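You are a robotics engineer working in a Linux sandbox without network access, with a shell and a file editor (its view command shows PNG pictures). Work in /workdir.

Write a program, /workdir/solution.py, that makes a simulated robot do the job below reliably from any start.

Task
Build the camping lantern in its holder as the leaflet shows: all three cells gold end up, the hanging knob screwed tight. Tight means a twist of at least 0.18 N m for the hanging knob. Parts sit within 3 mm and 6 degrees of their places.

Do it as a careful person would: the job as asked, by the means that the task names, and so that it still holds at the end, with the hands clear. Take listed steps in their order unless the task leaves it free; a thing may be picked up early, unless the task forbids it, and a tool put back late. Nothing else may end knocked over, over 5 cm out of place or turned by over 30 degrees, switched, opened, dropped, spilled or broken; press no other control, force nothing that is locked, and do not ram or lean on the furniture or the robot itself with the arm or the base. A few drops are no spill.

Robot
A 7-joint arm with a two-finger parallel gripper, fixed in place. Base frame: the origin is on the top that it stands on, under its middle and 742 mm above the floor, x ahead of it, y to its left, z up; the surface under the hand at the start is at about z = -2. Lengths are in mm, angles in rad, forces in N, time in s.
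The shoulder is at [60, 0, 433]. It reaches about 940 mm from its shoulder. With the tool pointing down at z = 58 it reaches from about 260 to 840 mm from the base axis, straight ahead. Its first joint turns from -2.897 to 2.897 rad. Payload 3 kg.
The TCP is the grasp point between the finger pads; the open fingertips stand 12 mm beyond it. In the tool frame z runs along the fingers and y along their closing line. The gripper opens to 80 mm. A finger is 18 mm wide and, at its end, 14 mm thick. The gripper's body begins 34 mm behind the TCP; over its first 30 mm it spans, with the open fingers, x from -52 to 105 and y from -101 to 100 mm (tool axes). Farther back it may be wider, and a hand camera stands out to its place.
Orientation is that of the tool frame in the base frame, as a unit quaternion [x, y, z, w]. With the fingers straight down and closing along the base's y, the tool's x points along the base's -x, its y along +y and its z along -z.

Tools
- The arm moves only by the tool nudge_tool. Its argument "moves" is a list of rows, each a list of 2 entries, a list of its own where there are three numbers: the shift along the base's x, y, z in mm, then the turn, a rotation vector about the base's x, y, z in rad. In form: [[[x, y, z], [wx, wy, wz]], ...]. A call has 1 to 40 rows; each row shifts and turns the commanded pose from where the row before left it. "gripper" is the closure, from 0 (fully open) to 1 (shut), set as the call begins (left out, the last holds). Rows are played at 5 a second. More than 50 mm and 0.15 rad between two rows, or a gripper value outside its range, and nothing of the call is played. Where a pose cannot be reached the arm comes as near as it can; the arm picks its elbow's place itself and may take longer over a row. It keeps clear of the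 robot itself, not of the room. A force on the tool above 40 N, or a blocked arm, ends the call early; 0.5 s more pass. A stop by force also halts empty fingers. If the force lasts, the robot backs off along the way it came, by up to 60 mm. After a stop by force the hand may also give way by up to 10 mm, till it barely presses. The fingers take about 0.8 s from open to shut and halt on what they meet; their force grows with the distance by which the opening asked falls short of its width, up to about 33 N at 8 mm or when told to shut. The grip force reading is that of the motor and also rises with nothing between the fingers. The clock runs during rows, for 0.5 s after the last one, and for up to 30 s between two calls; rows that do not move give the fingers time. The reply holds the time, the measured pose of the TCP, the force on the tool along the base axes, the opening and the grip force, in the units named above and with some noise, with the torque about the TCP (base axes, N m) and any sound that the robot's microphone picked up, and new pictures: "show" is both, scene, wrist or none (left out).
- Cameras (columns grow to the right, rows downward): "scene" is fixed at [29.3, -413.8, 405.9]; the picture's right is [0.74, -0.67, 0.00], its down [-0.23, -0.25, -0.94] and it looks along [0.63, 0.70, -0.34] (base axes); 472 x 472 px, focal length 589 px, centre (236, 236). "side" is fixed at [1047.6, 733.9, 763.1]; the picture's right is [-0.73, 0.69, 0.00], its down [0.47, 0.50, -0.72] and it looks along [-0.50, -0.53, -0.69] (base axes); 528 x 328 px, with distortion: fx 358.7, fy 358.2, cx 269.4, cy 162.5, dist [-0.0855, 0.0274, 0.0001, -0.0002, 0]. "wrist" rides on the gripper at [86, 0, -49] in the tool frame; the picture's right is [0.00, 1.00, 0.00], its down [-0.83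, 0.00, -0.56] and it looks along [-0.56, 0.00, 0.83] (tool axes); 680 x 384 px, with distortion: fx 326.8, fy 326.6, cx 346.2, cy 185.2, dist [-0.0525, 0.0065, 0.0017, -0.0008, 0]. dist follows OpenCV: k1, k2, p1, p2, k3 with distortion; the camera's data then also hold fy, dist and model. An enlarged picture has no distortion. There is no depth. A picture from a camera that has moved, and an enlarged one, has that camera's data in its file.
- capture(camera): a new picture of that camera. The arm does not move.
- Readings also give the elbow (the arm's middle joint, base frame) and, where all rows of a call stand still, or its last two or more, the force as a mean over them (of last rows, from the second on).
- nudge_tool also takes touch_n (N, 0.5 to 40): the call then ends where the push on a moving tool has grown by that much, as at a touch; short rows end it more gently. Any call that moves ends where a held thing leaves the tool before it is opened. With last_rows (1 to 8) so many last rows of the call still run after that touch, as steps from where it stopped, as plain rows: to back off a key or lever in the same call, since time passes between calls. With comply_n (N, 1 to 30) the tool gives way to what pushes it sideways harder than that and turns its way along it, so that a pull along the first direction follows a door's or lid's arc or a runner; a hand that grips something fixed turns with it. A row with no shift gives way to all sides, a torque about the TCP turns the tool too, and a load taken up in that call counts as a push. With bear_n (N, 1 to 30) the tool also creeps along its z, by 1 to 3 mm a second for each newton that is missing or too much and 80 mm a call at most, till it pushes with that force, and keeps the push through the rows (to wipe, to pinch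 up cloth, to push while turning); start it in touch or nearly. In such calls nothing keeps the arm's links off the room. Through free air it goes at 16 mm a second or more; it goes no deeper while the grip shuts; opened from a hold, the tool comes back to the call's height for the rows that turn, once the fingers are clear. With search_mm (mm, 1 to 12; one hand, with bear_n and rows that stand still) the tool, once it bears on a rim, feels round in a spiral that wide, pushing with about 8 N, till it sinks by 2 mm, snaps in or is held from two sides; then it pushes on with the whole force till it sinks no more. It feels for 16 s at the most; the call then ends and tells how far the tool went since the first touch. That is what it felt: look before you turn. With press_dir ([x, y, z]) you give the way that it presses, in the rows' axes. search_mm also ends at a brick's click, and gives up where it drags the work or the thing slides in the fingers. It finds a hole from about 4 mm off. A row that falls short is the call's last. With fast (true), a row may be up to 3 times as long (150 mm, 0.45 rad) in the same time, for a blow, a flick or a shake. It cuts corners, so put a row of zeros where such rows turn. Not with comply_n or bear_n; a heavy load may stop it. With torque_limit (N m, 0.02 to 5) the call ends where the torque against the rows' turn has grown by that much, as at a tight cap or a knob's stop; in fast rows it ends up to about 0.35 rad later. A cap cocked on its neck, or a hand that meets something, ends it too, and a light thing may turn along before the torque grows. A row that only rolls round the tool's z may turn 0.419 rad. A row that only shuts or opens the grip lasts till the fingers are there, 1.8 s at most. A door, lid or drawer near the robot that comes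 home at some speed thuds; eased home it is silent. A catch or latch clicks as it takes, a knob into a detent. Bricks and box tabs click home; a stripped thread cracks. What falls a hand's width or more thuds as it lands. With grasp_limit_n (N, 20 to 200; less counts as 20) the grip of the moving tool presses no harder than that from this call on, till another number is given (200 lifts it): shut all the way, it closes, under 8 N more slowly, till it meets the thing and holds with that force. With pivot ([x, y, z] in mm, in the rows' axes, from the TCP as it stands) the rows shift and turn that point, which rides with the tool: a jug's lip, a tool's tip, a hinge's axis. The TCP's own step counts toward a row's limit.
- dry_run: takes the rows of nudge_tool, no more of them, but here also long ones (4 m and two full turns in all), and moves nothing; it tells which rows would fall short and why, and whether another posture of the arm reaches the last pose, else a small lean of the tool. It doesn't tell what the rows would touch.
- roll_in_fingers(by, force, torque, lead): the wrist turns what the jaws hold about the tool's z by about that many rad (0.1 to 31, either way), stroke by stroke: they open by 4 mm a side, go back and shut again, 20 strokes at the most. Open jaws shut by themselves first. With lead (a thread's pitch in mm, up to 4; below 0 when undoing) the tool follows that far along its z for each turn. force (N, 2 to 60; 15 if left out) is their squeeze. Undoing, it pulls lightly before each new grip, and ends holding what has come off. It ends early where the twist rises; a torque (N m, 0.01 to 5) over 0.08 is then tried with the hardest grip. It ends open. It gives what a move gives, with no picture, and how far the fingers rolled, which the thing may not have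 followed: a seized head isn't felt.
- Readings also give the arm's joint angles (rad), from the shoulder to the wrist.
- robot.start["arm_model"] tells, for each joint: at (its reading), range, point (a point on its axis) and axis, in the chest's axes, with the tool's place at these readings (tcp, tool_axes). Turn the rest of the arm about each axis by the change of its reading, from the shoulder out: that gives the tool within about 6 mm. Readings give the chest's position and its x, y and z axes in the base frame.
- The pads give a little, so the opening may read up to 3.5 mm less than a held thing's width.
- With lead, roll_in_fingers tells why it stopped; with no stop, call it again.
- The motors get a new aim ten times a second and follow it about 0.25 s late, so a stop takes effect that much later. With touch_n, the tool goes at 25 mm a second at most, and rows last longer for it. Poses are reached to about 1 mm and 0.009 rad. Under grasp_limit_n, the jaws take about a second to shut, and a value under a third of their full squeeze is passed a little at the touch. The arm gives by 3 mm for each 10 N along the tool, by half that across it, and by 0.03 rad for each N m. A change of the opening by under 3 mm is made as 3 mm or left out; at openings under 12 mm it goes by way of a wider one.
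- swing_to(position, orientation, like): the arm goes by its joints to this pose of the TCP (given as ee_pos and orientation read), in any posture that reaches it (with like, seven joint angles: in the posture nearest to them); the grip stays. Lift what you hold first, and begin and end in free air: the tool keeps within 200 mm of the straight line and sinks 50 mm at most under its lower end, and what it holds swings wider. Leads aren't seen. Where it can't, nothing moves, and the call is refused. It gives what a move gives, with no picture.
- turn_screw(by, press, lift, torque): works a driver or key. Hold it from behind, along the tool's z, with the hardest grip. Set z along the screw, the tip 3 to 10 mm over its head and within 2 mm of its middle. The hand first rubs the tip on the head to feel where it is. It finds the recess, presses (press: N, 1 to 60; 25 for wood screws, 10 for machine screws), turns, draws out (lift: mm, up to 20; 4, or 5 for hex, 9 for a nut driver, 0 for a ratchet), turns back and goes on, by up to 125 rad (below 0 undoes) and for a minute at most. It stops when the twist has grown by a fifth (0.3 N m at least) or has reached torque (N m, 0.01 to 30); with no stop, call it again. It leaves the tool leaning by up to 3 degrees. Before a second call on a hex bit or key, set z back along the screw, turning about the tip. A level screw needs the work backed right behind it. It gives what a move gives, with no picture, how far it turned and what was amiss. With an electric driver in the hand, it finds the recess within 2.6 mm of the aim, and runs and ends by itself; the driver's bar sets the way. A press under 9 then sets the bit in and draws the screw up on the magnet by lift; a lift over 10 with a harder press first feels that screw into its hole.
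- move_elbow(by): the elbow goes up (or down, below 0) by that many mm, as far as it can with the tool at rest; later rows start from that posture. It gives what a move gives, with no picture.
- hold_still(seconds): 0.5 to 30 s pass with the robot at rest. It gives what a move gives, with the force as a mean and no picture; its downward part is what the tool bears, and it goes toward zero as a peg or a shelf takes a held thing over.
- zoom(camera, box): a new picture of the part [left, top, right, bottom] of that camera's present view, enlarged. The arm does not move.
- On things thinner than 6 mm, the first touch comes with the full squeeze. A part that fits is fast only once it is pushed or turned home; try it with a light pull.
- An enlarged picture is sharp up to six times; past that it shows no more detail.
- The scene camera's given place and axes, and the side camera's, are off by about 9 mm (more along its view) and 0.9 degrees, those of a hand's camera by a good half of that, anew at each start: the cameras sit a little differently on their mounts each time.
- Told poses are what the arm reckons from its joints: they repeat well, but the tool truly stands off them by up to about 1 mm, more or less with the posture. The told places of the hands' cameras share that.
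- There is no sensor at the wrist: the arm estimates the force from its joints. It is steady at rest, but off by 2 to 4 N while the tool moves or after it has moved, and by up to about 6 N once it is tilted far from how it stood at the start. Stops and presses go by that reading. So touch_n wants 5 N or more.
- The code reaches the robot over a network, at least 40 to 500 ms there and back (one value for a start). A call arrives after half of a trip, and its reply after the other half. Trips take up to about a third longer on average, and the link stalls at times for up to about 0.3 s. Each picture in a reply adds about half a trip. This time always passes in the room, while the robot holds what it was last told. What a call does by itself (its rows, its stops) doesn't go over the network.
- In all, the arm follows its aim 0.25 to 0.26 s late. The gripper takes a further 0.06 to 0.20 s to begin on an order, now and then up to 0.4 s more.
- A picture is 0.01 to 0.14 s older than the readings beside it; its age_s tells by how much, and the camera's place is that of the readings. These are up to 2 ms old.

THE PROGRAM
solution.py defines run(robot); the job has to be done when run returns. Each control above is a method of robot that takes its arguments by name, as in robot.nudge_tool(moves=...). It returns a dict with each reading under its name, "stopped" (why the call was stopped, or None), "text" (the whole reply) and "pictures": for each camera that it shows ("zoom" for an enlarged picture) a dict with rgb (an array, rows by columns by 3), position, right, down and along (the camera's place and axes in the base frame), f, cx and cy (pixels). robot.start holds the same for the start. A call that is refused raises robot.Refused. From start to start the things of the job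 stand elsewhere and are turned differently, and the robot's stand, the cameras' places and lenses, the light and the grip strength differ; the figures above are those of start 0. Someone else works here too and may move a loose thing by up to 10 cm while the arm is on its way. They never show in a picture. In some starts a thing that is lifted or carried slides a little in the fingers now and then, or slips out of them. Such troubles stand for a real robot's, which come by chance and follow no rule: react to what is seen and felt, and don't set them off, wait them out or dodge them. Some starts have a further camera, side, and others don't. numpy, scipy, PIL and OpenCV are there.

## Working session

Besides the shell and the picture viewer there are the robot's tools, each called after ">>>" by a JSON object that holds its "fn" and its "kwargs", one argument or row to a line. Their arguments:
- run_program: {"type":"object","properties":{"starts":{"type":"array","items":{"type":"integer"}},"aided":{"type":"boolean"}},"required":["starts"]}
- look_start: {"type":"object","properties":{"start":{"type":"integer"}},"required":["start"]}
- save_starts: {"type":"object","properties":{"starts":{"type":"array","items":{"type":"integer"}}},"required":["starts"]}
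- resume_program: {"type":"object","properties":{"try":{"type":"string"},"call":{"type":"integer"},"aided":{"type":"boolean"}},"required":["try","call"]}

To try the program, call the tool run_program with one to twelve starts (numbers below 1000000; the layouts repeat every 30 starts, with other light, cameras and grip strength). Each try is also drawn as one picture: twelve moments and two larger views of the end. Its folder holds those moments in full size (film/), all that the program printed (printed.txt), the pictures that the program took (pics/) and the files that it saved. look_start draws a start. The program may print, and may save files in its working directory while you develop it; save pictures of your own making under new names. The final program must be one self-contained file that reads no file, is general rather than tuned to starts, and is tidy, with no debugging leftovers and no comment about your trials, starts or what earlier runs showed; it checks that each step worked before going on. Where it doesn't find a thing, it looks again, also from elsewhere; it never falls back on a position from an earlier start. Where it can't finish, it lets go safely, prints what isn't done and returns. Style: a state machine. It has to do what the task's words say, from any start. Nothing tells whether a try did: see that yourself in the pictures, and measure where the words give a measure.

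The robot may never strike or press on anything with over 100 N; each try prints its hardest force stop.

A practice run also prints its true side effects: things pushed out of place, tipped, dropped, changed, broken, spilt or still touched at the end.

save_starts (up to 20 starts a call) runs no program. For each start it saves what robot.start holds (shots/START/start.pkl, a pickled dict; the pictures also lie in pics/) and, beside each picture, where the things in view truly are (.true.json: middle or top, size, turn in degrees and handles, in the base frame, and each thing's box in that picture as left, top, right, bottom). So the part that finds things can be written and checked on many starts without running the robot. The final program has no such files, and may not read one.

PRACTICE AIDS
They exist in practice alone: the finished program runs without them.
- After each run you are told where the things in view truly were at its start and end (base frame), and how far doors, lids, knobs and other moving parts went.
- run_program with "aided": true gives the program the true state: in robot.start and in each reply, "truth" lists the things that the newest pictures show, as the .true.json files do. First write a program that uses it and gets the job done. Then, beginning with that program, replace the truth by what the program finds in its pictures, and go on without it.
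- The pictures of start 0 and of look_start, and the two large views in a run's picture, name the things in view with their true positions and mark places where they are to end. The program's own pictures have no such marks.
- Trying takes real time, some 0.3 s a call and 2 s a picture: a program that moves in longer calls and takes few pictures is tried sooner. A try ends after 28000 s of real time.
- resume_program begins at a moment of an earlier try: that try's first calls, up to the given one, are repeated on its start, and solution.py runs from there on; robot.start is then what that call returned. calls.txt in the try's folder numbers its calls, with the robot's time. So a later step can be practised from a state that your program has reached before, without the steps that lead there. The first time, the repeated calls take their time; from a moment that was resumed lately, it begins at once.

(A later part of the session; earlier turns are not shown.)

```bash
cd /workdir && cat > summ.py <<'E'
import json,pickle,glob,numpy as np
for s in range(30):
    try: d=pickle.load(open(f'shots/{s}/start.pkl','rb'))
    except Exception as e: print(s,e); continue
    if s==0:
        for k,v in d.items():
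            if k!='pictures': print(k,v)
        for k,v in d['pictures'].items(): print(k,{a:(b if a!='rgb' else b.shape) for a,b in v.items()})
    th={}
    for f in glob.glob(f'shots/{s}/pics/*.true.json'):
        for t in json.load(open(f))['things']:
            th[(t['name'],tuple(t['centre']))]=t
    print('---',s,d['ee_pos'],d['orientation'],{k:(v['position'],v['rgb'].shape,v['f']) for k,v in d['pictures'].items()})
    for k in sorted(th):
        t=th[k]; print('   ',t['name'],t['centre'],t['size'],t['yaw'],t['tilt'],t['foot_top_z'],'r=%d'%np.hypot(*t['centre'][:2]), {a:b for a,b in t.items() if a not in('name','centre','size','yaw','tilt','foot_top_z','box')})
E
python3 summ.py | head -c 28000
```

```text
stopped None
text time: 0.0
ee_pos: [427.3, 336.2, 340.7]
orientation: [0.0, 1.0, 0.0, 0.0]
ft_force: [0.0, 0.0, 0.0]
torque: [0.0, 0.0, 0.0]
finger_gap: 80.0
grasp_force: 0.1
joint angles: [0.719, -0.026, 0.021, 2.354, 0.0, 0.815, 0.742]
elbow: [114.0, 49.9, 751.1]
chest position: [-0.2, 0.0, 433.1]
chest axes: [[1.0, 0.0001, 0.0], [-0.0001, 1.0, 0.0], [0.0, 0.0, 1.0]]
time 0.0
ee_pos [427.3, 336.2, 340.7]
orientation [0.0, 1.0, 0.0, 0.0]
ft_force [0.0, 0.0, 0.0]
torque [0.0, 0.0, 0.0]
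finger_gap 80.0
grasp_force 0.1
joint angles [0.719, -0.026, 0.021, 2.354, 0.0, 0.815, 0.742]
elbow [114.0, 49.9, 751.1]
chest position [-0.2, 0.0, 433.1]
chest axes [[1.0, 0.0001, 0.0], [-0.0001, 1.0, 0.0], [0.0, 0.0, 1.0]]
arm_model {'at': [0.71925, -0.02705, 0.02164, 2.35358, 0.00052, 0.81542, 0.74089], 'range': [[-2.86234, 2.86234], [-1.72788, 1.72788], [-2.86234, 2.86234], [0.10472, 3.03687], [-2.86234, 2.86234], [-0.57596, 3.12414], [-3.64774, 2.07694]], 'point': [[60.0, 0.0, 0.0], [60.0, 0.0, 0.0], [53.6, -5.6, 315.9], [114.4, 50.0, 318.1], [362.4, 276.8, 114.8], [362.4, 276.8, 114.8], [427.4, 336.1, 7.8]], 'axis': [[0.0, 0.0, 1.0], [-0.6588, 0.7523, 0.0], [-0.0203, -0.0178, 0.9996], [-0.675, 0.7379, -0.0006], [0.5372, 0.4909, -0.6859], [-0.6747, 0.7381, -0.0002], [-0.0002, -0.0004, -1.0]], 'slides': [False, False, False, False, False, False, False], 'tcp': [427.4, 336.0, -92.2], 'tool_axes': [[-1.0, 0.0004, 0.0002], [0.0004, 1.0, -0.0004], [-0.0002, -0.0004, -1.0]]}
scene {'position': array([  29.3, -413.8,  405.9]), 'right': array([ 0.7435, -0.6687,  0.    ]), 'down': array([-0.2284, -0.2539, -0.9399]), 'along': array([ 0.6285,  0.6988, -0.3415]), 'f': 589.4, 'cx': 236.0, 'cy': 236.0, 'age_s': 0.049, 'rgb': (472, 472, 3)}
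wrist {'position': array([341.8, 336.5, 390.2]), 'right': array([ 8.e-04,  1.e+00, -7.e-04]), 'down': array([ 8.268e-01, -3.000e-04,  5.624e-01]), 'along': array([ 0.5624, -0.0011, -0.8268]), 'f': 326.8, 'cx': 346.2, 'cy': 185.2, 'fy': 326.6, 'dist': array([-0.0525,  0.0065,  0.0017, -0.0008,  0.    ]), 'model': 'radial', 'age_s': 0.026, 'rgb': (384, 680, 3)}
side {'position': array([1047.6,  733.9,  763.1]), 'right': array([-0.728 ,  0.6855,  0.    ]), 'down': array([ 0.473 ,  0.5024, -0.7238]), 'along': array([-0.4962, -0.5269, -0.69  ]), 'f': 358.7, 'cx': 269.4, 'cy': 162.5, 'fy': 358.2, 'dist': array([-0.0855,  0.0274,  0.0001, -0.0002,  0.    ]), 'model': 'radial', 'age_s': 0.04, 'rgb': (328, 528, 3)}
--- 0 [427.3, 336.2, 340.7] [0.0, 1.0, 0.0, 0.0] {'scene': (array([  29.3, -413.8,  405.9]), (472, 472, 3), 589.4), 'wrist': (array([341.8, 336.5, 390.2]), (384, 680, 3), 326.8), 'side': (array([1047.6,  733.9,  763.1]), (328, 528, 3), 358.7)}
    diffuser tube [586.0, 15.0, 31.0] [30.0, 30.0, 67.0] -30.0 0 [-2.0, 65.0] r=586 {}
    hanging knob [325.0, 154.0, 15.0] [31.0, 31.0, 34.0] -39.0 0 [-2.0, 32.0] r=359 {}
    lamp deck [819.0, 400.0, 43.0] [80.0, 80.0, 90.0] -56.0 0 [-2.0, 88.0] r=911 {}
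    lantern base [602.0, 216.0, 91.0] [86.0, 86.0, 163.0] -140.0 0 [10.0, 173.0] r=639 {}
    lantern globe [710.0, 133.0, 33.0] [58.0, 58.0, 70.0] 168.0 0 [-2.0, 68.0] r=722 {}
    lantern hood [462.0, -50.0, 8.0] [84.0, 84.0, 20.0] 159.0 0 [-2.0, 18.0] r=464 {}
    large cell [377.0, 231.0, 23.0] [26.0, 26.0, 50.0] -133.0 0 [-2.0, 48.0] r=442 {}
    large cell [693.0, 408.0, 23.0] [26.0, 26.0, 50.0] -146.0 0 [-2.0, 48.0] r=804 {}
    large cell [786.0, 293.0, 23.0] [26.0, 26.0, 50.0] 38.0 0 [-2.0, 48.0] r=838 {}
--- 1 [471.3, 122.8, 266.6] [0.0, 1.0, 0.0, 0.0] {'scene': (array([-207.5,  480.8,  490.3]), (472, 472, 3), 485.6), 'wrist': (array([385.8, 122.9, 315.9]), (384, 680, 3), 326.8), 'side': (array([1096.8,  237. ,  791.1]), (328, 528, 3), 315.4)}
    diffuser tube [552.0, 48.0, 30.0] [30.0, 30.0, 67.0] -33.0 0 [-4.0, 63.0] r=554 {}
    hanging knob [382.0, 235.0, 13.0] [31.0, 31.0, 34.0] -47.0 0 [-4.0, 30.0] r=448 {}
    lamp deck [820.0, 171.0, 41.0] [80.0, 80.0, 90.0] 81.0 0 [-4.0, 87.0] r=837 {}
    lantern base [529.0, 135.0, 90.0] [86.0, 86.0, 163.0] 179.0 0 [8.0, 171.0] r=545 {}
    lantern globe [495.0, 266.0, 31.0] [58.0, 58.0, 70.0] -128.0 0 [-4.0, 66.0] r=561 {}
    lantern hood [230.0, 268.0, 6.0] [84.0, 84.0, 20.0] -18.0 0 [-4.0, 16.0] r=353 {}
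    lantern leaflet [467.0, -156.0, 129.0] [420.0, 193.0, 265.0] 169.0 0 [-4.0, 261.0] r=492 {}
    large cell [622.0, 53.0, 21.0] [26.0, 26.0, 50.0] -33.0 0 [-4.0, 46.0] r=624 {}
    large cell [632.0, 253.0, 21.0] [26.0, 26.0, 50.0] -58.0 0 [-4.0, 46.0] r=680 {}
    large cell [675.0, 43.0, 21.0] [26.0, 26.0, 50.0] -165.0 0 [-4.0, 46.0] r=676 {}
--- 2 [171.4, 453.1, 254.8] [0.0, 1.0, -0.001, 0.0] {'scene': (array([-649.8,  451.5,  442. ]), (472, 472, 3), 480.3), 'wrist': (array([ 85.7, 453.7, 304.1]), (384, 680, 3), 326.8), 'side': (array([ 162.8, 1298.1,  625.5]), (328, 528, 3), 370.8)}
    diffuser tube [127.0, 698.0, 29.0] [30.0, 30.0, 67.0] 27.0 0 [-4.0, 63.0] r=709 {}
    hanging knob [-32.0, 509.0, 13.0] [31.0, 31.0, 34.0] -145.0 0 [-4.0, 30.0] r=510 {}
    lamp deck [161.0, 835.0, 41.0] [80.0, 80.0, 90.0] 91.0 0 [-4.0, 86.0] r=850 {}
    lantern base [116.0, 537.0, 89.0] [86.0, 86.0, 163.0] -130.0 0 [8.0, 171.0] r=549 {}
    lantern globe [245.0, 457.0, 31.0] [58.0, 58.0, 70.0] 172.0 0 [-4.0, 66.0] r=518 {}
    lantern hood [73.0, 366.0, 6.0] [84.0, 84.0, 20.0] -154.0 0 [-4.0, 16.0] r=373 {}
    lantern leaflet [420.0, 406.0, 128.0] [420.0, 193.0, 265.0] -128.0 0 [-4.0, 261.0] r=584 {}
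    large cell [196.0, 682.0, 21.0] [26.0, 26.0, 50.0] 105.0 0 [-4.0, 46.0] r=709 {}
    large cell [248.0, 652.0, 21.0] [26.0, 26.0, 50.0] -103.0 0 [-4.0, 46.0] r=697 {}
    large cell [339.0, 747.0, 21.0] [26.0, 26.0, 50.0] 67.0 0 [-4.0, 46.0] r=820 {}
--- 3 [83.2, 382.5, 334.7] [0.001, 1.0, 0.0, 0.0] {'scene': (array([ 880.8, 1428.3,  506.5]), (472, 472, 3), 648.4), 'wrist': (array([ -2.2, 382.8, 383.9]), (384, 680, 3), 326.8), 'side': (array([475.1, -19.8, 717.4]), (328, 528, 3), 410.5)}
    diffuser tube [243.0, 641.0, 33.0] [30.0, 30.0, 67.0] -21.0 0 [0.0, 67.0] r=685 {}
    hanging knob [218.0, 796.0, 17.0] [31.0, 31.0, 34.0] -14.0 0 [0.0, 34.0] r=825 {}
    lamp deck [-150.0, 330.0, 45.0] [80.0, 80.0, 90.0] 175.0 0 [0.0, 90.0] r=362 {}
    lantern base [74.0, 545.0, 93.0] [86.0, 86.0, 163.0] 88.0 0 [12.0, 175.0] r=550 {}
    lantern globe [3.0, 333.0, 35.0] [58.0, 58.0, 70.0] 148.0 0 [0.0, 70.0] r=333 {}
    lantern hood [-17.0, 705.0, 10.0] [84.0, 84.0, 20.0] -160.0 0 [0.0, 20.0] r=705 {}
    lantern leaflet [-198.0, 631.0, 132.0] [420.0, 193.0, 265.0] 87.0 0 [0.0, 265.0] r=661 {}
    large cell [28.0, 431.0, 25.0] [26.0, 26.0, 50.0] -59.0 0 [0.0, 50.0] r=431 {}
    large cell [123.0, 324.0, 25.0] [26.0, 26.0, 50.0] 30.0 0 [0.0, 50.0] r=346 {}
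    large cell [213.0, 532.0, 25.0] [26.0, 26.0, 50.0] -5.0 0 [0.0, 50.0] r=573 {}
--- 4 [432.1, 97.6, 340.4] [0.001, 1.0, 0.0, 0.0] {'scene': (array([1366.6, -134.2,  333.4]), (472, 472, 3), 472.6), 'wrist': (array([346.3,  97.8, 389.4]), (384, 680, 3), 326.8), 'side': (array([ 946.8, -248.9,  884.3]), (328, 528, 3), 366.6)}
    diffuser tube [340.0, 330.0, 29.0] [30.0, 30.0, 67.0] 123.0 0 [-4.0, 63.0] r=473 {}
    hanging knob [584.0, 57.0, 13.0] [31.0, 31.0, 34.0] -128.0 0 [-4.0, 30.0] r=586 {}
    lamp deck [228.0, 178.0, 41.0] [80.0, 80.0, 90.0] 71.0 0 [-4.0, 86.0] r=289 {}
    lantern base [506.0, 192.0, 89.0] [86.0, 86.0, 163.0] -2.0 0 [8.0, 171.0] r=541 {}
    lantern globe [652.0, 195.0, 31.0] [58.0, 58.0, 70.0] -125.0 0 [-4.0, 66.0] r=680 {}
    lantern hood [849.0, 217.0, 6.0] [84.0, 84.0, 20.0] 91.0 0 [-4.0, 16.0] r=876 {}
    large cell [333.0, 216.0, 21.0] [26.0, 26.0, 50.0] -24.0 0 [-4.0, 46.0] r=396 {}
    large cell [358.0, 24.0, 21.0] [26.0, 26.0, 50.0] -145.0 0 [-4.0, 46.0] r=358 {}
    large cell [452.0, 15.0, 21.0] [26.0, 26.0, 50.0] -114.0 0 [-4.0, 46.0] r=452 {}
--- 5 [489.7, -74.1, 313.9] [0.0, 1.0, 0.0, 0.0] {'scene': (array([253.8, 614.8, 511.2]), (472, 472, 3), 467.8), 'wrist': (array([404.1, -74. , 363.2]), (384, 680, 3), 326.8), 'side': (array([1165.5, -144.2,  875. ]), (328, 528, 3), 410.5)}
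    diffuser tube [619.0, 24.0, 28.0] [30.0, 30.0, 67.0] -147.0 0 [-6.0, 61.0] r=619 {}
    hanging knob [419.0, -18.0, 11.0] [31.0, 31.0, 34.0] 86.0 0 [-6.0, 28.0] r=419 {}
    lamp deck [713.0, -430.0, 40.0] [80.0, 80.0, 90.0] -102.0 0 [-6.0, 85.0] r=832 {}
    lantern base [526.0, -209.0, 88.0] [86.0, 86.0, 163.0] 137.0 0 [6.0, 169.0] r=566 {}
    lantern globe [421.0, 109.0, 29.0] [58.0, 58.0, 70.0] 1.0 0 [-6.0, 64.0] r=434 {}
    lantern hood [439.0, -306.0, 4.0] [84.0, 84.0, 20.0] 136.0 0 [-6.0, 14.0] r=535 {}
    large cell [521.0, -361.0, 19.0] [26.0, 26.0, 50.0] 85.0 0 [-6.0, 44.0] r=633 {}
    large cell [610.0, -145.0, 19.0] [26.0, 26.0, 50.0] -52.0 0 [-6.0, 44.0] r=626 {}
    large cell [640.0, -310.0, 19.0] [26.0, 26.0, 50.0] -125.0 0 [-6.0, 44.0] r=711 {}
--- 6 [356.2, 329.5, 362.5] [0.0, 1.0, 0.0, 0.0] {'scene': (array([1143.2,  723.5,  479.7]), (472, 472, 3), 454.7), 'wrist': (array([270.6, 330. , 411.9]), (384, 680, 3), 326.8), 'side': (array([ 554.9, -542.1,  625.1]), (328, 528, 3), 410.5)}
    diffuser tube [397.0, 334.0, 30.0] [30.0, 30.0, 67.0] 7.0 0 [-4.0, 63.0] r=518 {}
    hanging knob [537.0, 425.0, 13.0] [31.0, 31.0, 34.0] 136.0 0 [-4.0, 30.0] r=684 {}
    lamp deck [546.0, 69.0, 41.0] [80.0, 80.0, 90.0] 7.0 0 [-4.0, 87.0] r=550 {}
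    lantern base [484.0, 291.0, 90.0] [86.0, 86.0, 163.0] 50.0 0 [8.0, 171.0] r=564 {}
    lantern globe [630.0, 363.0, 31.0] [58.0, 58.0, 70.0] -48.0 0 [-4.0, 66.0] r=727 {}
    lantern hood [681.0, 481.0, 6.0] [84.0, 84.0, 20.0] 53.0 0 [-4.0, 16.0] r=833 {}
    lantern leaflet [236.0, 453.0, 129.0] [420.0, 193.0, 265.0] 52.0 0 [-4.0, 261.0] r=510 {}
    large cell [250.0, -1.0, 21.0] [26.0, 26.0, 50.0] 79.0 0 [-4.0, 46.0] r=250 {}
    large cell [369.0, 245.0, 21.0] [26.0, 26.0, 50.0] 131.0 0 [-4.0, 46.0] r=442 {}
    large cell [601.0, 166.0, 21.0] [26.0, 26.0, 50.0] -54.0 0 [-4.0, 46.0] r=623 {}
--- 7 [111.8, 375.6, 362.2] [0.0, 1.0, 0.0, 0.0] {'scene': (array([1313. ,  629.6,  489.2]), (472, 472, 3), 648.4), 'wrist': (array([ 26.2, 375.9, 411.2]), (384, 680, 3), 326.8), 'side': (array([1353.5,  622.6, 1236.6]), (328, 528, 3), 410.5)}
    diffuser tube [376.0, 629.0, 29.0] [30.0, 30.0, 67.0] -158.0 0 [-4.0, 63.0] r=732 {}
    hanging knob [376.0, 539.0, 13.0] [31.0, 31.0, 34.0] -164.0 0 [-4.0, 30.0] r=657 {}
    lamp deck [-108.0, 414.0, 41.0] [80.0, 80.0, 90.0] -82.0 0 [-4.0, 86.0] r=427 {}
    lantern base [198.0, 515.0, 89.0] [86.0, 86.0, 163.0] 41.0 0 [8.0, 171.0] r=551 {}
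    lantern globe [281.0, 619.0, 31.0] [58.0, 58.0, 70.0] -162.0 0 [-4.0, 66.0] r=679 {}
    lantern hood [163.0, 667.0, 6.0] [84.0, 84.0, 20.0] -170.0 0 [-4.0, 16.0] r=686 {}
    large cell [-11.0, 305.0, 21.0] [26.0, 26.0, 50.0] -92.0 0 [-4.0, 46.0] r=305 {}
    large cell [69.0, 435.0, 21.0] [26.0, 26.0, 50.0] 107.0 0 [-4.0, 46.0] r=440 {}
    large cell [291.0, 423.0, 21.0] [26.0, 26.0, 50.0] 90.0 0 [-4.0, 46.0] r=513 {}
--- 8 [227.2, 341.5, 325.9] [0.0, 1.0, -0.001, 0.0] {'scene': (array([-508.3,  734.4,  515. ]), (472, 472, 3), 577.0), 'wrist': (array([141.8, 341.7, 375.2]), (384, 680, 3), 326.8), 'side': (array([ 481.4, 1238.1,  729.2]), (328, 528, 3), 410.5)}
    diffuser tube [195.0, 611.0, 28.0] [30.0, 30.0, 67.0] -144.0 0 [-6.0, 61.0] r=641 {}
    hanging knob [173.0, 538.0, 11.0] [31.0, 31.0, 34.0] -70.0 0 [-6.0, 28.0] r=565 {}
    lamp deck [305.0, 742.0, 39.0] [80.0, 80.0, 90.0] 150.0 0 [-6.0, 85.0] r=802 {}
    lantern base [328.0, 463.0, 88.0] [86.0, 86.0, 163.0] -142.0 0 [6.0, 169.0] r=567 {}
    lantern globe [354.0, 318.0, 29.0] [58.0, 58.0, 70.0] -154.0 0 [-6.0, 64.0] r=475 {}
    lantern hood [209.0, 372.0, 4.0] [84.0, 84.0, 20.0] -66.0 0 [-6.0, 14.0] r=426 {}
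    large cell [251.0, 625.0, 19.0] [26.0, 26.0, 50.0] 18.0 0 [-6.0, 44.0] r=673 {}
    large cell [470.0, 403.0, 19.0] [26.0, 26.0, 50.0] -174.0 0 [-6.0, 44.0] r=619 {}
    large cell [512.0, 550.0, 19.0] [26.0, 26.0, 50.0] 131.0 0 [-6.0, 44.0] r=751 {}
--- 9 [212.4, 377.2, 298.6] [0.0, 1.0, 0.0, 0.0] {'scene': (array([ 302.3, -246. ,  321.8]), (472, 472, 3), 513.3), 'wrist': (array([126.9, 377.7, 347.8]), (384, 680, 3), 326.8), 'side': (array([-323. , 1244.8, 1003.9]), (328, 528, 3), 410.5)}
    diffuser tube [326.0, 446.0, 29.0] [30.0, 30.0, 67.0] -133.0 0 [-4.0, 63.0] r=552 {}
    hanging knob [49.0, 555.0, 13.0] [31.0, 31.0, 34.0] 163.0 0 [-4.0, 30.0] r=557 {}
    lamp deck [193.0, 727.0, 41.0] [80.0, 80.0, 90.0] 12.0 0 [-4.0, 86.0] r=752 {}
    lantern base [192.0, 536.0, 89.0] [86.0, 86.0, 163.0] -85.0 0 [8.0, 171.0] r=569 {}
    lantern globe [115.0, 351.0, 31.0] [58.0, 58.0, 70.0] -163.0 0 [-4.0, 66.0] r=369 {}
    lantern hood [243.0, 321.0, 6.0] [84.0, 84.0, 20.0] 74.0 0 [-4.0, 16.0] r=402 {}
    lantern leaflet [514.0, 531.0, 128.0] [420.0, 193.0, 265.0] -85.0 0 [-4.0, 261.0] r=739 {}
    large cell [80.0, 612.0, 21.0] [26.0, 26.0, 50.0] 117.0 0 [-4.0, 46.0] r=617 {}
    large cell [124.0, 655.0, 21.0] [26.0, 26.0, 50.0] 108.0 0 [-4.0, 46.0] r=666 {}
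    large cell [134.0, 807.0, 21.0] [26.0, 26.0, 50.0] -54.0 0 [-4.0, 46.0] r=818 {}
--- 10 [454.6, 251.1, 317.2] [0.001, 1.0, 0.0, 0.0] {'scene': (array([1332.2,  479.9,  470.8]), (472, 472, 3), 396.1), 'wrist': (array([368.9, 251.5, 366.2]), (384, 680, 3), 326.8), 'side': (array([1765.2,  327.6, 1275.6]), (328, 528, 3), 410.5)}
    diffuser tube [691.0, 126.0, 32.0] [30.0, 30.0, 67.0] -89.0 0 [-2.0, 65.0] r=702 {}
    hanging knob [721.0, 322.0, 15.0] [31.0, 31.0, 34.0] -177.0 0 [-2.0, 32.0] r=789 {}
    lamp deck [269.0, 191.0, 43.0] [80.0, 80.0, 90.0] 153.0 0 [-2.0, 89.0] r=329 {}
    lantern base [466.0, 276.0, 92.0] [86.0, 86.0, 163.0] 41.0 0 [10.0, 173.0] r=541 {}
    lantern globe [477.0, 151.0, 33.0] [58.0, 58.0, 70.0] 132.0 0 [-2.0, 68.0] r=500 {}
    lantern hood [593.0, 514.0, 8.0] [84.0, 84.0, 20.0] -44.0 0 [-2.0, 18.0] r=784 {}
    lantern leaflet [319.0, 566.0, 131.0] [420.0, 193.0, 265.0] 33.0 0 [-2.0, 264.0] r=649 {}
    large cell [155.0, 192.0, 23.0] [26.0, 26.0, 50.0] 41.0 0 [-2.0, 48.0] r=246 {}
    large cell [491.0, 394.0, 23.0] [26.0, 26.0, 50.0] -29.0 0 [-2.0, 48.0] r=629 {}
    large cell [560.0, 193.0, 23.0] [26.0, 26.0, 50.0] -12.0 0 [-2.0, 48.0] r=592 {}
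--- 11 [78.1, 398.8, 335.5] [0.0, 1.0, 0.0, 0.0] {'scene': (array([1230.5,  475.8,  504.3]), (472, 472, 3), 497.1), 'wrist': (array([ -7.6, 399.1, 384.9]), (384, 680, 3), 326.8), 'side': (array([1803.1,  299.2, 1040. ]), (328, 528, 3), 410.5)}
    diffuser tube [354.0, 228.0, 24.0] [30.0, 30.0, 67.0] 139.0 0 [-10.0, 57.0] r=421 {}
    hanging knob [417.0, 424.0, 7.0] [31.0, 31.0, 34.0] -151.0 0 [-10.0, 24.0] r=594 {}
    lamp deck [181.0, 178.0, 36.0] [80.0, 80.0, 90.0] -45.0 0 [-10.0, 81.0] r=253 {}
    lantern globe [702.0, 258.0, 25.0] [58.0, 58.0, 70.0] 2.0 0 [-10.0, 60.0] r=747 {}
    lantern hood [677.0, 564.0, 0.0] [84.0, 84.0, 20.0] -156.0 0 [-10.0, 10.0] r=881 {}
    lantern leaflet [212.0, 483.0, 123.0] [420.0, 193.0, 265.0] 36.0 0 [-10.0, 256.0] r=527 {}
    large cell [285.0, 210.0, 15.0] [26.0, 26.0, 50.0] 156.0 0 [-10.0, 40.0] r=354 {}
    large cell [421.0, 129.0, 15.0] [26.0, 26.0, 50.0] 55.0 0 [-10.0, 40.0] r=440 {}
    large cell [571.0, 393.0, 15.0] [26.0, 26.0, 50.0] 143.0 0 [-10.0, 40.0] r=693 {}
--- 12 [446.7, -163.4, 261.5] [0.0, 1.0, 0.0, 0.0] {'scene': (array([1236.7, -447.1,  504. ]), (472, 472, 3), 479.0), 'wrist': (array([ 361.3, -163. ,  310.6]), (384, 680, 3), 326.8), 'side': (array([1685.6, -716.1, 1105.7]), (328, 528, 3), 410.5)}
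    diffuser tube [811.0, -68.0, 25.0] [30.0, 30.0, 67.0] 112.0 0 [-8.0, 59.0] r=813 {}
    hanging knob [815.0, 20.0, 9.0] [31.0, 31.0, 34.0] -29.0 0 [-8.0, 26.0] r=815 {}
    lamp deck [318.0, 274.0, 37.0] [80.0, 80.0, 90.0] 91.0 0 [-8.0, 82.0] r=419 {}
    lantern base [570.0, 130.0, 85.0] [86.0, 86.0, 163.0] -4.0 0 [4.0, 167.0] r=584 {}
    lantern globe [683.0, 245.0, 27.0] [58.0, 58.0, 70.0] -92.0 0 [-8.0, 62.0] r=725 {}
    lantern hood [866.0, 141.0, 2.0] [84.0, 84.0, 20.0] -34.0 0 [-8.0, 12.0] r=877 {}
    large cell [394.0, 274.0, 17.0] [26.0, 26.0, 50.0] -31.0 0 [-8.0, 42.0] r=479 {}
    large cell [417.0, 127.0, 17.0] [26.0, 26.0, 50.0] -21.0 0 [-8.0, 42.0] r=435 {}
    large cell [442.0, 27.0, 17.0] [26.0, 26.0, 50.0] -162.0 0 [-8.0, 42.0] r=442 {}
--- 13 [435.9, 222.5, 325.9] [-0.001, 1.0, 0.0, 0.0] {'scene': (array([1266.8,  -31.7,  480.9]), (472, 472, 3), 470.7), 'wrist': (array([350.3, 222.7, 375. ]), (384, 680, 3), 326.8), 'side': (array([1167.5, -184.5, 1092.1]), (328, 528, 3), 410.5)}
    diffuser tube [740.0, 156.0, 25.0] [30.0, 30.0, 67.0] 146.0 0 [-8.0, 59.0] r=756 {}
    hanging knob [595.0, 151.0, 9.0] [31.0, 31.0, 34.0] -86.0 0 [-8.0, 26.0] r=613 {}
    lamp deck [339.0, 102.0, 37.0] [80.0, 80.0, 90.0] 165.0 0 [-8.0, 82.0] r=354 {}
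    lantern base [470.0, 252.0, 85.0] [86.0, 86.0, 163.0] 7.0 0 [4.0, 167.0] r=533 {}
    lantern globe [580.0, 373.0, 27.0] [58.0, 58.0, 70.0] 80.0 0 [-8.0, 62.0] r=689 {}
    lantern hood [747.0, 256.0, 2.0] [84.0, 84.0, 20.0] -111.0 0 [-8.0, 12.0] r=789 {}
    lantern leaflet [511.0, 563.0, 124.0] [420.0, 193.0, 265.0] 9.0 0 [-8.0, 257.0] r=760 {}
    large cell [299.0, 273.0, 17.0] [26.0, 26.0, 50.0] -29.0 0 [-8.0, 42.0] r=404 {}
    large cell [310.0, 209.0, 17.0] [26.0, 26.0, 50.0] -87.0 0 [-8.0, 42.0] r=373 {}
    large cell [428.0, 369.0, 17.0] [26.0, 26.0, 50.0] 94.0 0 [-8.0, 42.0] r=565 {}
--- 14 [480.2, 112.5, 294.3] [-0.001, 1.0, 0.0, 0.0] {'scene': (array([-431.4,  320.9,  503.8]), (472, 472, 3), 383.6), 'wrist': (array([394.6, 112.6, 343.7]), (384, 680, 3), 326.8), 'side': (array([ 763.9, 1343.9,  952.4]), (328, 528, 3), 410.5)}
    diffuser tube [363.0, 687.0, 31.0] [30.0, 30.0, 67.0] -32.0 0 [-2.0, 65.0] r=777 {}
    hanging knob [62.0, 528.0, 15.0] [31.0, 31.0, 34.0] 29.0 0 [-2.0, 32.0] r=531 {}
    lamp deck [590.0, 574.0, 43.0] [80.0, 80.0, 90.0] -3.0 0 [-2.0, 88.0] r=823 {}
    lantern globe [153.0, 435.0, 33.0] [58.0, 58.0, 70.0] -159.0 0 [-2.0, 68.0] r=461 {}
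    lantern hood [217.0, 296.0, 8.0] [84.0, 84.0, 20.0] -23.0 0 [-2.0, 18.0] r=367 {}
    lantern leaflet [600.0, 277.0, 130.0] [420.0, 193.0, 265.0] -148.0 0 [-2.0, 263.0] r=660 {}
    large cell [415.0, 598.0, 23.0] [26.0, 26.0, 50.0] 61.0 0 [-2.0, 48.0] r=727 {}
    large cell [496.0, 444.0, 23.0] [26.0, 26.0, 50.0] 177.0 0 [-2.0, 48.0] r=665 {}
    large cell [539.0, 685.0, 23.0] [26.0, 26.0, 50.0] 164.0 0 [-2.0, 48.0] r=871 {}
--- 15 [-19.9, 410.1, 345.8] [0.0, 1.0, -0.001, -0.001] {'scene': (array([ 315.9, -317.7,  527.5]), (472, 472, 3), 431.2), 'wrist': (array([-105.1,  410.1,  395. ]), (384, 680, 3), 326.8), 'side': (array([804.1, 799.5, 741.5]), (328, 528, 3), 365.1)}
    diffuser tube [361.0, 466.0, 28.0] [30.0, 30.0, 67.0] 146.0 0 [-6.0, 61.0] r=589 {}
    hanging knob [363.0, 585.0, 11.0] [31.0, 31.0, 34.0] -69.0 0 [-6.0, 28.0] r=688 {}
    lamp deck [-5.0, 425.0, 39.0] [80.0, 80.0, 90.0] -61.0 0 [-6.0, 85.0] r=425 {}
    lantern base [241.0, 557.0, 88.0] [86.0, 86.0, 163.0] 49.0 0 [6.0, 169.0] r=606 {}
    lantern globe [187.0, 411.0, 29.0] [58.0, 58.0, 70.0] -110.0 0 [-6.0, 64.0] r=451 {}
    lantern hood [346.0, 715.0, 4.0] [84.0, 84.0, 20.0] 42.0 0 [-6.0, 14.0] r=794 {}
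    lantern leaflet [3.0, 752.0, 127.0] [420.0, 193.0, 265.0] 55.0 0 [-6.0, 259.0] r=752 {}
    large cell [22.0, 304.0, 19.0] [26.0, 26.0, 50.0] -74.0 0 [-6.0, 44.0] r=304 {}
    large cell [93.0, 519.0, 19.0] [26.0, 26.0, 50.0] -31.0 0 [-6.0, 44.0] r=527 {}
    large cell [457.0, 568.0, 19.0] [26.0, 26.0, 50.0] -19.0 0 [-6.0, 44.0] r=729 {}
--- 16 [416.4, 362.9, 287.2] [-0.001, 1.0, 0.0, 0.0] {'scene': (array([1116.3,  753.6,  501.4]), (472, 472, 3), 420.5), 'wrist': (array([330.7, 363.2, 336.5]), (384, 680, 3), 326.8), 'side': (array([-35.8, 392.5, 742.8]), (328, 528, 3), 363.7)}
    diffuser tube [288.0, 149.0, 28.0] [30.0, 30.0, 67.0] 155.0 0 [-6.0, 61.0] r=324 {}
    hanging knob [214.0, 234.0, 11.0] [31.0, 31.0, 34.0] -74.0 0 [-6.0, 28.0] r=317 {}
    lamp deck [893.0, 22.0, 39.0] [80.0, 80.0, 90.0] 150.0 0 [-6.0, 85.0] r=893 {}
    lantern base [495.0, 124.0, 88.0] [86.0, 86.0, 163.0] 180.0 0 [6.0, 169.0] r=510 {}
    lantern globe [533.0, -5.0, 29.0] [58.0, 58.0, 70.0] -105.0 0 [-6.0, 64.0] r=533 {}
    lantern hood [334.0, 23.0, 4.0] [84.0, 84.0, 20.0] -167.0 0 [-6.0, 14.0] r=334 {}
    large cell [560.0, 241.0, 19.0] [26.0, 26.0, 50.0] -57.0 0 [-6.0, 44.0] r=609 {}
    large cell [651.0, 82.0, 19.0] [26.0, 26.0, 50.0] 161.0 0 [-6.0, 44.0] r=656 {}
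    large cell [674.0, 258.0, 19.0] [26.0, 26.0, 50.0] 50.0 0 [-6.0, 44.0] r=721 {}
--- 17 [315.6, 367.1, 268.5] [0.0, 1.0, 0.0, 0.0] {'scene': (array([-183.7, 1221.1,  428. ]), (472, 472, 3), 528.2), 'wrist': (array([229.8, 367.4, 318.1]), (384, 680, 3), 326.8), 'side': (array([-409.8, 1704.1, 1049.4]), (328, 528, 3), 410.5)}
    diffuser tube [385.0, 562.0, 31.0] [30.0, 30.0, 67.0] -50.0 0 [-3.0, 64.0] r=681 {}
    hanging knob [73.0, 438.0, 14.0] [31.0, 31.0, 34.0] 104.0 0 [-3.0, 31.0] r=444 {}
    lamp deck [237.0, 807.0, 43.0] [80.0, 80.0, 90.0] 63.0 0 [-3.0, 88.0] r=841 {}
    lantern base [244.0, 562.0, 91.0] [86.0, 86.0, 163.0] -88.0 0 [9.0, 172.0] r=612 {}
    lantern globe [285.0, 388.0, 32.0] [58.0, 58.0, 70.0] 166.0 0 [-3.0, 67.0] r=481 {}
    lantern hood [268.0, 261.0, 7.0] [84.0, 84.0, 20.0] -53.0 0 [-3.0, 17.0] r=374 {}
    lantern leaflet [564.0, 541.0, 130.0] [420.0, 193.0, 265.0] -87.0 0 [-3.0, 263.0] r=781 {}
    large cell [191.0, 440.0, 22.0] [26.0, 26.0, 50.0] 72.0 0 [-3.0, 47.0] r=479 {}
    large cell [191.0, 681.0, 22.0] [26.0, 26.0, 50.0] -89.0 0 [-3.0, 47.0] r=707 {}
    large cell [340.0, 728.0, 22.0] [26.0, 26.0, 50.0] -167.0 0 [-3.0, 47.0] r=803 {}
--- 18 [106.0, 445.3, 355.1] [0.0, 1.0, -0.001, 0.0] {'scene': (array([-603.1,  436.2,  391. ]), (472, 472, 3), 477.3), 'wrist': (array([ 20.4, 445.8, 404. ]), (384, 680, 3), 326.8), 'side': (array([ 364.2, 1222.5,  638.7]), (328, 528, 3), 410.5)}
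    diffuser tube [169.0, 597.0, 33.0] [30.0, 30.0, 67.0] -11.0 0 [0.0, 67.0] r=620 {}
    hanging knob [42.0, 471.0, 17.0] [31.0, 31.0, 34.0] -149.0 0 [0.0, 34.0] r=472 {}
    lamp deck [435.0, 674.0, 45.0] [80.0, 80.0, 90.0] -144.0 0 [0.0, 90.0] r=802 {}
    lantern base [222.0, 513.0, 93.0] [86.0, 86.0, 163.0] -139.0 0 [12.0, 175.0] r=558 {}
    lantern globe [16.0, 588.0, 35.0] [58.0, 58.0, 70.0] 24.0 0 [0.0, 70.0] r=588 {}
    lantern hood [51.0, 322.0, 10.0] [84.0, 84.0, 20.0] -25.0 0 [0.0, 20.0] r=326 {}
    large cell [258.0, 658.0, 25.0] [26.0, 26.0, 50.0] 111.0 0 [0.0, 50.0] r=706 {}
    large cell [367.0, 626.0, 25.0] [26.0, 26.0, 50.0] -35.0 0 [0.0, 50.0] r=725 {}
    large cell [368.0, 478.0, 25.0] [26.0, 26.0, 50.0] -128.0 0 [0.0, 50.0] r=603 {}
--- 19 [367.2, 330.6, 323.6] [0.0, 1.0, 0.0, 0.0] {'scene': (array([1236. ,   29.7,  459.4]), (472, 472, 3), 437.0), 'wrist': (array([281.8, 330.8, 372.6]), (384, 680, 3), 326.8), 'side': (array([1159.4, -520.3,  811.6]), (328, 528, 3), 410.5)}
    diffuser tube [695.0, 356.0, 33.0] [30.0, 30.0, 67.0] -19.0 0 [0.0, 67.0] r=780 {}
    hanging knob [465.0, 150.0, 17.0] [31.0, 31.0, 34.0] -172.0 0 [0.0, 34.0] r=488 {}
    lamp deck [318.0, 70.0, 45.0] [80.0, 80.0, 90.0] -51.0 0 [0.0, 90.0] r=325 {}
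    lantern base [441.0, 283.0, 93.0] [86.0, 86.0, 163.0] 2.0 0 [12.0, 175.0] r=523 {}
    lantern globe [476.0, 466.0, 35.0] [58.0, 58.0, 70.0] -24.0 0 [0.0, 70.0] r=666 {}
    lantern hood [622.0, 148.0, 10.0] [84.0, 84.0, 20.0] -134.0 0 [0.0, 20.0] r=639 {}
    lantern leaflet [450.0, 621.0, 132.0] [420.0, 193.0, 265.0] 0.0 0 [0.0, 265.0] r=766 {}
    large cell [246.0, 384.0, 25.0] [26.0, 26.0, 50.0] 36.0 0 [0.0, 50.0] r=456 {}
    large cell [275.0, 285.0, 25.0] [26.0, 26.0, 50.0] 168.0 0 [0.0, 50.0] r=396 {}
    large cell [379.0, 188.0, 25.0] [26.0, 26.0, 50.0] -34.0 0 [0.0, 50.0] r=423 {}
--- 20 [236.6, 428.7, 323.9] [0.0, 1.0, 0.0, 0.0] {'scene': (array([1119.6,  662.3,  480.4]), (472, 472, 3), 466.0), 'wrist': (array([151.3, 429. , 373. ]), (384, 680, 3), 326.8), 'side': (array([1385.3,  840.1, 1320.5]), (328, 528, 3), 410.5)}
    diffuser tube [335.0, 48.0, 31.0] [30.0, 30.0, 67.0] -144.0 0 [-2.0, 65.0] r=338 {}
    hanging knob [241.0, 140.0, 15.0] [31.0, 31.0, 34.0] 113.0 0 [-2.0, 32.0] r=278 {}
    lamp deck [564.0, 374.0, 43.0] [80.0, 80.0, 90.0] 25.0 0 [-2.0, 88.0] r=676 {}
    lantern globe [412.0, 109.0, 33.0] [58.0, 58.0, 70.0] -66.0 0 [-2.0, 68.0] r=426 {}
    lantern hood [660.0, 111.0, 8.0] [84.0, 84.0, 20.0] -171.0 0 [-2.0, 18.0] r=669 {}
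    large cell [384.0, 236.0, 23.0] [26.0, 26.0, 50.0] -59.0 0 [-2.0, 48.0] r=450 {}
    large cell [728.0, 201.0, 23.0] [26.0, 26.0, 50.0] -123.0 0 [-2.0, 48.0] r=755 {}
    large cell [748.0, 362.0, 23.0] [26.0, 26.0, 50.0] -63.0 0 [-2.0, 48.0] r=830 {}
--- 21 [310.9, 291.3, 294.4] [-0.001, 1.0, 0.0, 0.0] {'scene': (array([1139.7, -151.5,  495.6]), (472, 472, 3), 503.4), 'wrist': (array([225. , 291.5, 343.4]), (384, 680, 3), 326.8), 'side': (array([1521.8, -377.1, 1189.6]), (328, 528, 3), 410.5)}
    diffuser tube [622.0, 263.0, 30.0] [30.0, 30.0, 67.0] -2.0 0 [-3.0, 64.0] r=675 {}
    hanging knob [663.0, -52.0, 14.0] [31.0, 31.0, 34.0] 23.0 0 [-3.0, 31.0] r=665 {}
    lamp deck [251.0, 201.0, 42.0] [80.0, 80.0, 90.0] 169.0 0 [-3.0, 87.0] r=321 {}
    lantern base [514.0, 163.0, 90.0] [86.0, 86.0, 163.0] -4.0 0 [9.0, 172.0] r=539 {}
    lantern globe [738.0, 265.0, 32.0] [58.0, 58.0, 70.0] 96.0 0 [-3.0, 67.0] r=784 {}
    lantern hood [691.0, 160.0, 7.0] [84.0, 84.0, 20.0] -99.0 0 [-3.0, 17.0] r=709 {}
    lantern leaflet [490.0, 497.0, 130.0] [420.0, 193.0, 265.0] 2.0 0 [-3.0, 262.0] r=697 {}
    large cell [215.0, 46.0, 22.0] [26.0, 26.0, 50.0] 25.0 0 [-3.0, 47.0] r=219 {}
    large cell [376.0, 287.0, 22.0] [26.0, 26.0, 50.0] 176.0 0 [-3.0, 47.0] r=473 {}
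    large cell [393.0, 149.0, 22.0] [26.0, 26.0, 50.0] 69.0 0 [-3.0, 47.0] r=420 {}
--- 22 [289.0, -456.7, 309.3] [0.0, 1.0, 0.0, 0.0] {'scene': (array([722.9, 211.7, 423.1]), (472, 472, 3), 478.6), 'wrist': (array([ 203.2, -456.2,  358.3]), (384, 680, 3), 326.8), 'side': (array([  285.4, -1064.6,   849.1]), (328, 528, 3), 327.3)}
    diffuser tube [357.0, -326.0, 29.0] [30.0, 30.0, 67.0] 168.0 0 [-4.0, 63.0] r=483 {}
    hanging knob [240.0, -348.0, 13.0] [31.0, 31.0, 34.0] 0.0 0 [-4.0, 30.0] r=422 {}
    lamp deck [20.0, -785.0, 41.0] [80.0, 80.0, 90.0] -14.0 0 [-4.0, 86.0] r=785 {}
    lantern base [172.0, -502.0, 89.0] [86.0, 86.0, 163.0] 88.0 0 [8.0, 171.0] r=530 {}
    lantern globe [163.0, -365.0, 31.0] [58.0, 58.0, 70.0] 147.0 0 [-4.0, 66.0] r=399 {}
    lantern hood [159.0, -205.0, 6.0] [84.0, 84.0, 20.0] 75.0 0 [-4.0, 16.0] r=259 {}
    lantern leaflet [-80.0, -440.0, 128.0] [420.0, 193.0, 265.0] 77.0 0 [-4.0, 261.0] r=447 {}
    large cell [94.0, -349.0, 21.0] [26.0, 26.0, 50.0] -178.0 0 [-4.0, 46.0] r=361 {}
    large cell [296.0, -569.0, 21.0] [26.0, 26.0, 50.0] 175.0 0 [-4.0, 46.0] r=641 {}
    large cell [342.0, -761.0, 21.0] [26.0, 26.0, 50.0] -164.0 0 [-4.0, 46.0] r=834 {}
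--- 23 [460.2, 305.7, 261.4] [0.0, 1.0, 0.0, 0.0] {'scene': (array([-390.4,  237.1,  504.1]), (472, 472, 3), 449.3), 'wrist': (array([375. , 306.1, 310.6]), (384, 680, 3), 326.8), 'side': (array([ 581.8, 1136.7,  624. ]), (328, 528, 3), 367.6)}
    diffuser tube [249.0, 506.0, 29.0] [30.0, 30.0, 67.0] 100.0 0 [-5.0, 62.0] r=563 {}
    hanging knob [143.0, 372.0, 12.0] [31.0, 31.0, 34.0] -126.0 0 [-5.0, 29.0] r=398 {}
    lamp deck [458.0, 708.0, 40.0] [80.0, 80.0, 90.0] 136.0 0 [-5.0, 86.0] r=843 {}
    lantern base [306.0, 407.0, 89.0] [86.0, 86.0, 163.0] -141.0 0 [7.0, 170.0] r=509 {}
    lantern globe [60.0, 422.0, 30.0] [58.0, 58.0, 70.0] -1.0 0 [-5.0, 65.0] r=426 {}
    lantern hood [231.0, 293.0, 5.0] [84.0, 84.0, 20.0] 42.0 0 [-5.0, 15.0] r=373 {}
    lantern leaflet [521.0, 204.0, 128.0] [420.0, 193.0, 265.0] -132.0 0 [-5.0, 261.0] r=559 {}
    large cell [299.0, 546.0, 20.0] [26.0, 26.0, 50.0] -85.0 0 [-5.0, 45.0] r=622 {}
    large cell [381.0, 490.0, 20.0] [26.0, 26.0, 50.0] -126.0 0 [-5.0, 45.0] r=62Exception ignored on flushing sys.stdout:
BrokenPipeError: [Errno 32] Broken pipe
```

```bash
cd /workdir && cat > mont.py <<'E'
import pickle,numpy as np,cv2,sys
for cam,cols,n in (('scene',4,12),('wrist',3,12)):
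    ims=[]
    for s in range(1,n+1):
        d=pickle.load(open(f'shots/{s}/start.pkl','rb'))
        im=d['pictures'][cam]['rgb'][:,:,::-1].copy()
        cv2.putText(im,str(s),(5,25),0,0.9,(0,0,255),2); ims.append(im)
    cv2.imwrite(f'/tmp/m_{cam}.png',np.vstack([np.hstack(ims[i:i+cols]) for i in range(0,n,cols)]))
E
python3 mont.py; python3 summ.py | grep -A60 -e '--- 24' | cut -c1-75 | awk '{print}' | sed 's/\.0//g' | head -70
```

```text
--- 24 [151.9, 444.8, 268.3] [0, 1, 0, 0] {'scene': (array([-594.3,
    diffuser tube [433, 611, 24] [30, 30, 67] -77 0 [-9, 58
    hanging knob [55, 479, 8] [31, 31, 34] -158 0 [-9, 25
    lamp deck [283, 751, 36] [80, 80, 90] -33 0 [-9, 81] 
    lantern base [256, 563, 84] [86, 86, 163] -133 0 [3, 16
    lantern globe [189, 408, 26] [58, 58, 70] 8 0 [-9, 61
    lantern hood [41, 600, 1] [84, 84, 20] -149 0 [-9, 11
    lantern leaflet [494, 327, 123] [420, 193, 265] -129 0 [-
    large cell [153, 655, 16] [26, 26, 50] -120 0 [-9, 41
    large cell [331, 637, 16] [26, 26, 50] -140 0 [-9, 41
    large cell [387, 733, 16] [26, 26, 50] -170 0 [-9, 41
--- 25 [250.4, 415.6, 269.6] [0, 1, 0, 0] {'scene': (array([1198.2,
    diffuser tube [635, 287, 27] [30, 30, 67] 1 0 [-6, 61
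    hanging knob [620, -42, 11] [31, 31, 34] 90 0 [-6, 28
    lamp deck [542, 231, 39] [80, 80, 90] -109 0 [-6, 84]
    lantern base [451, 113, 87] [86, 86, 163] 3 0 [6, 169
    lantern globe [544, -81, 29] [58, 58, 70] 166 0 [-6, 64
    lantern hood [798, 153, 4] [84, 84, 20] -103 0 [-6, 14.
    lantern leaflet [434, 462, 126] [420, 193, 265] 3 0 [-6
    large cell [320, 190, 19] [26, 26, 50] 9 0 [-6, 44] r
    large cell [323, 84, 19] [26, 26, 50] 125 0 [-6, 44] 
    large cell [665, 34, 19] [26, 26, 50] -72 0 [-6, 44] 
--- 26 [250.7, 415.1, 294.2] [0, 1, 0, 0] {'scene': (array([1141.9,
    diffuser tube [685, 267, 29] [30, 30, 67] 125 0 [-4, 63
    hanging knob [799, 129, 13] [31, 31, 34] 73 0 [-4, 30
    lamp deck [187, 138, 41] [80, 80, 90] -133 0 [-4, 86]
    lantern base [546, 222, 89] [86, 86, 163] 6 0 [8, 171
    lantern globe [684, 346, 31] [58, 58, 70] -143 0 [-4, 6
    lantern hood [663, 79, 6] [84, 84, 20] 78 0 [-4, 16] 
    large cell [413, 342, 21] [26, 26, 50] 126 0 [-4, 46]
    large cell [476, 319, 21] [26, 26, 50] 1 0 [-4, 46] r
    large cell [496, 61, 21] [26, 26, 50] -57 0 [-4, 46] 
--- 27 [485.1, 10.4, 268.8] [0, 1, 0, 0] {'scene': (array([-174. , 
    diffuser tube [533, 413, 30] [30, 30, 67] 77 0 [-3, 64.
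    hanging knob [362, 176, 14] [31, 31, 34] -113 0 [-3, 31
    lamp deck [676, 301, 42] [80, 80, 90] -12 0 [-3, 87] 
    lantern base [571, 191, 90] [86, 86, 163] -178 0 [9, 17
    lantern globe [428, 75, 32] [58, 58, 70] 108 0 [-3, 67.
    lantern hood [269, 67, 7] [84, 84, 20] -158 0 [-3, 17
    lantern leaflet [613, -152, 129] [420, 193, 265] 180 0 [-
    large cell [677, 130, 22] [26, 26, 50] -166 0 [-3, 47
    large cell [734, 183, 22] [26, 26, 50] -166 0 [-3, 47
    large cell [828, 141, 22] [26, 26, 50] 122 0 [-3, 47]
--- 28 [453.5, 287.6, 306.5] [0, 1, 0, 0] {'scene': (array([ 322. ,
    diffuser tube [327, 296, 29] [30, 30, 67] 106 0 [-4, 63
    hanging knob [231, 273, 13] [31, 31, 34] -165 0 [-4, 30
    lamp deck [500, 551, 41] [80, 80, 90] -64 0 [-4, 86] 
    lantern base [480, 369, 89] [86, 86, 163] -131 0 [8, 17
    lantern globe [417, 139, 31] [58, 58, 70] 172 0 [-4, 66
    lantern hood [617, 291, 6] [84, 84, 20] 162 0 [-4, 16
    lantern leaflet [724, 135, 129] [420, 193, 265] -131 0 [-
    large cell [408, 506, 21] [26, 26, 50] 78 0 [-4, 46] 
    large cell [566, 479, 21] [26, 26, 50] -11 0 [-4, 46]
    large cell [667, 459, 21] [26, 26, 50] 156 0 [-4, 46]
--- 29 [152.7, 380.7, 356.8] [001, 1, -001, -001] {'scene': (array(
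    diffuser tube [231, 430, 27] [30, 30, 67] 7 0 [-7, 60
    hanging knob [411, 674, 10] [31, 31, 34] -153 0 [-7, 27
    lamp deck [-19, 313, 39] [80, 80, 90] 124 0 [-7, 84] 
    lantern base [156, 542, 87] [86, 86, 163] 95 0 [5, 168.
    lantern globe [58, 693, 28] [58, 58, 70] 25 0 [-7, 63
    lantern hood [313, 665, 3] [84, 84, 20] -131 0 [-7, 13.
```

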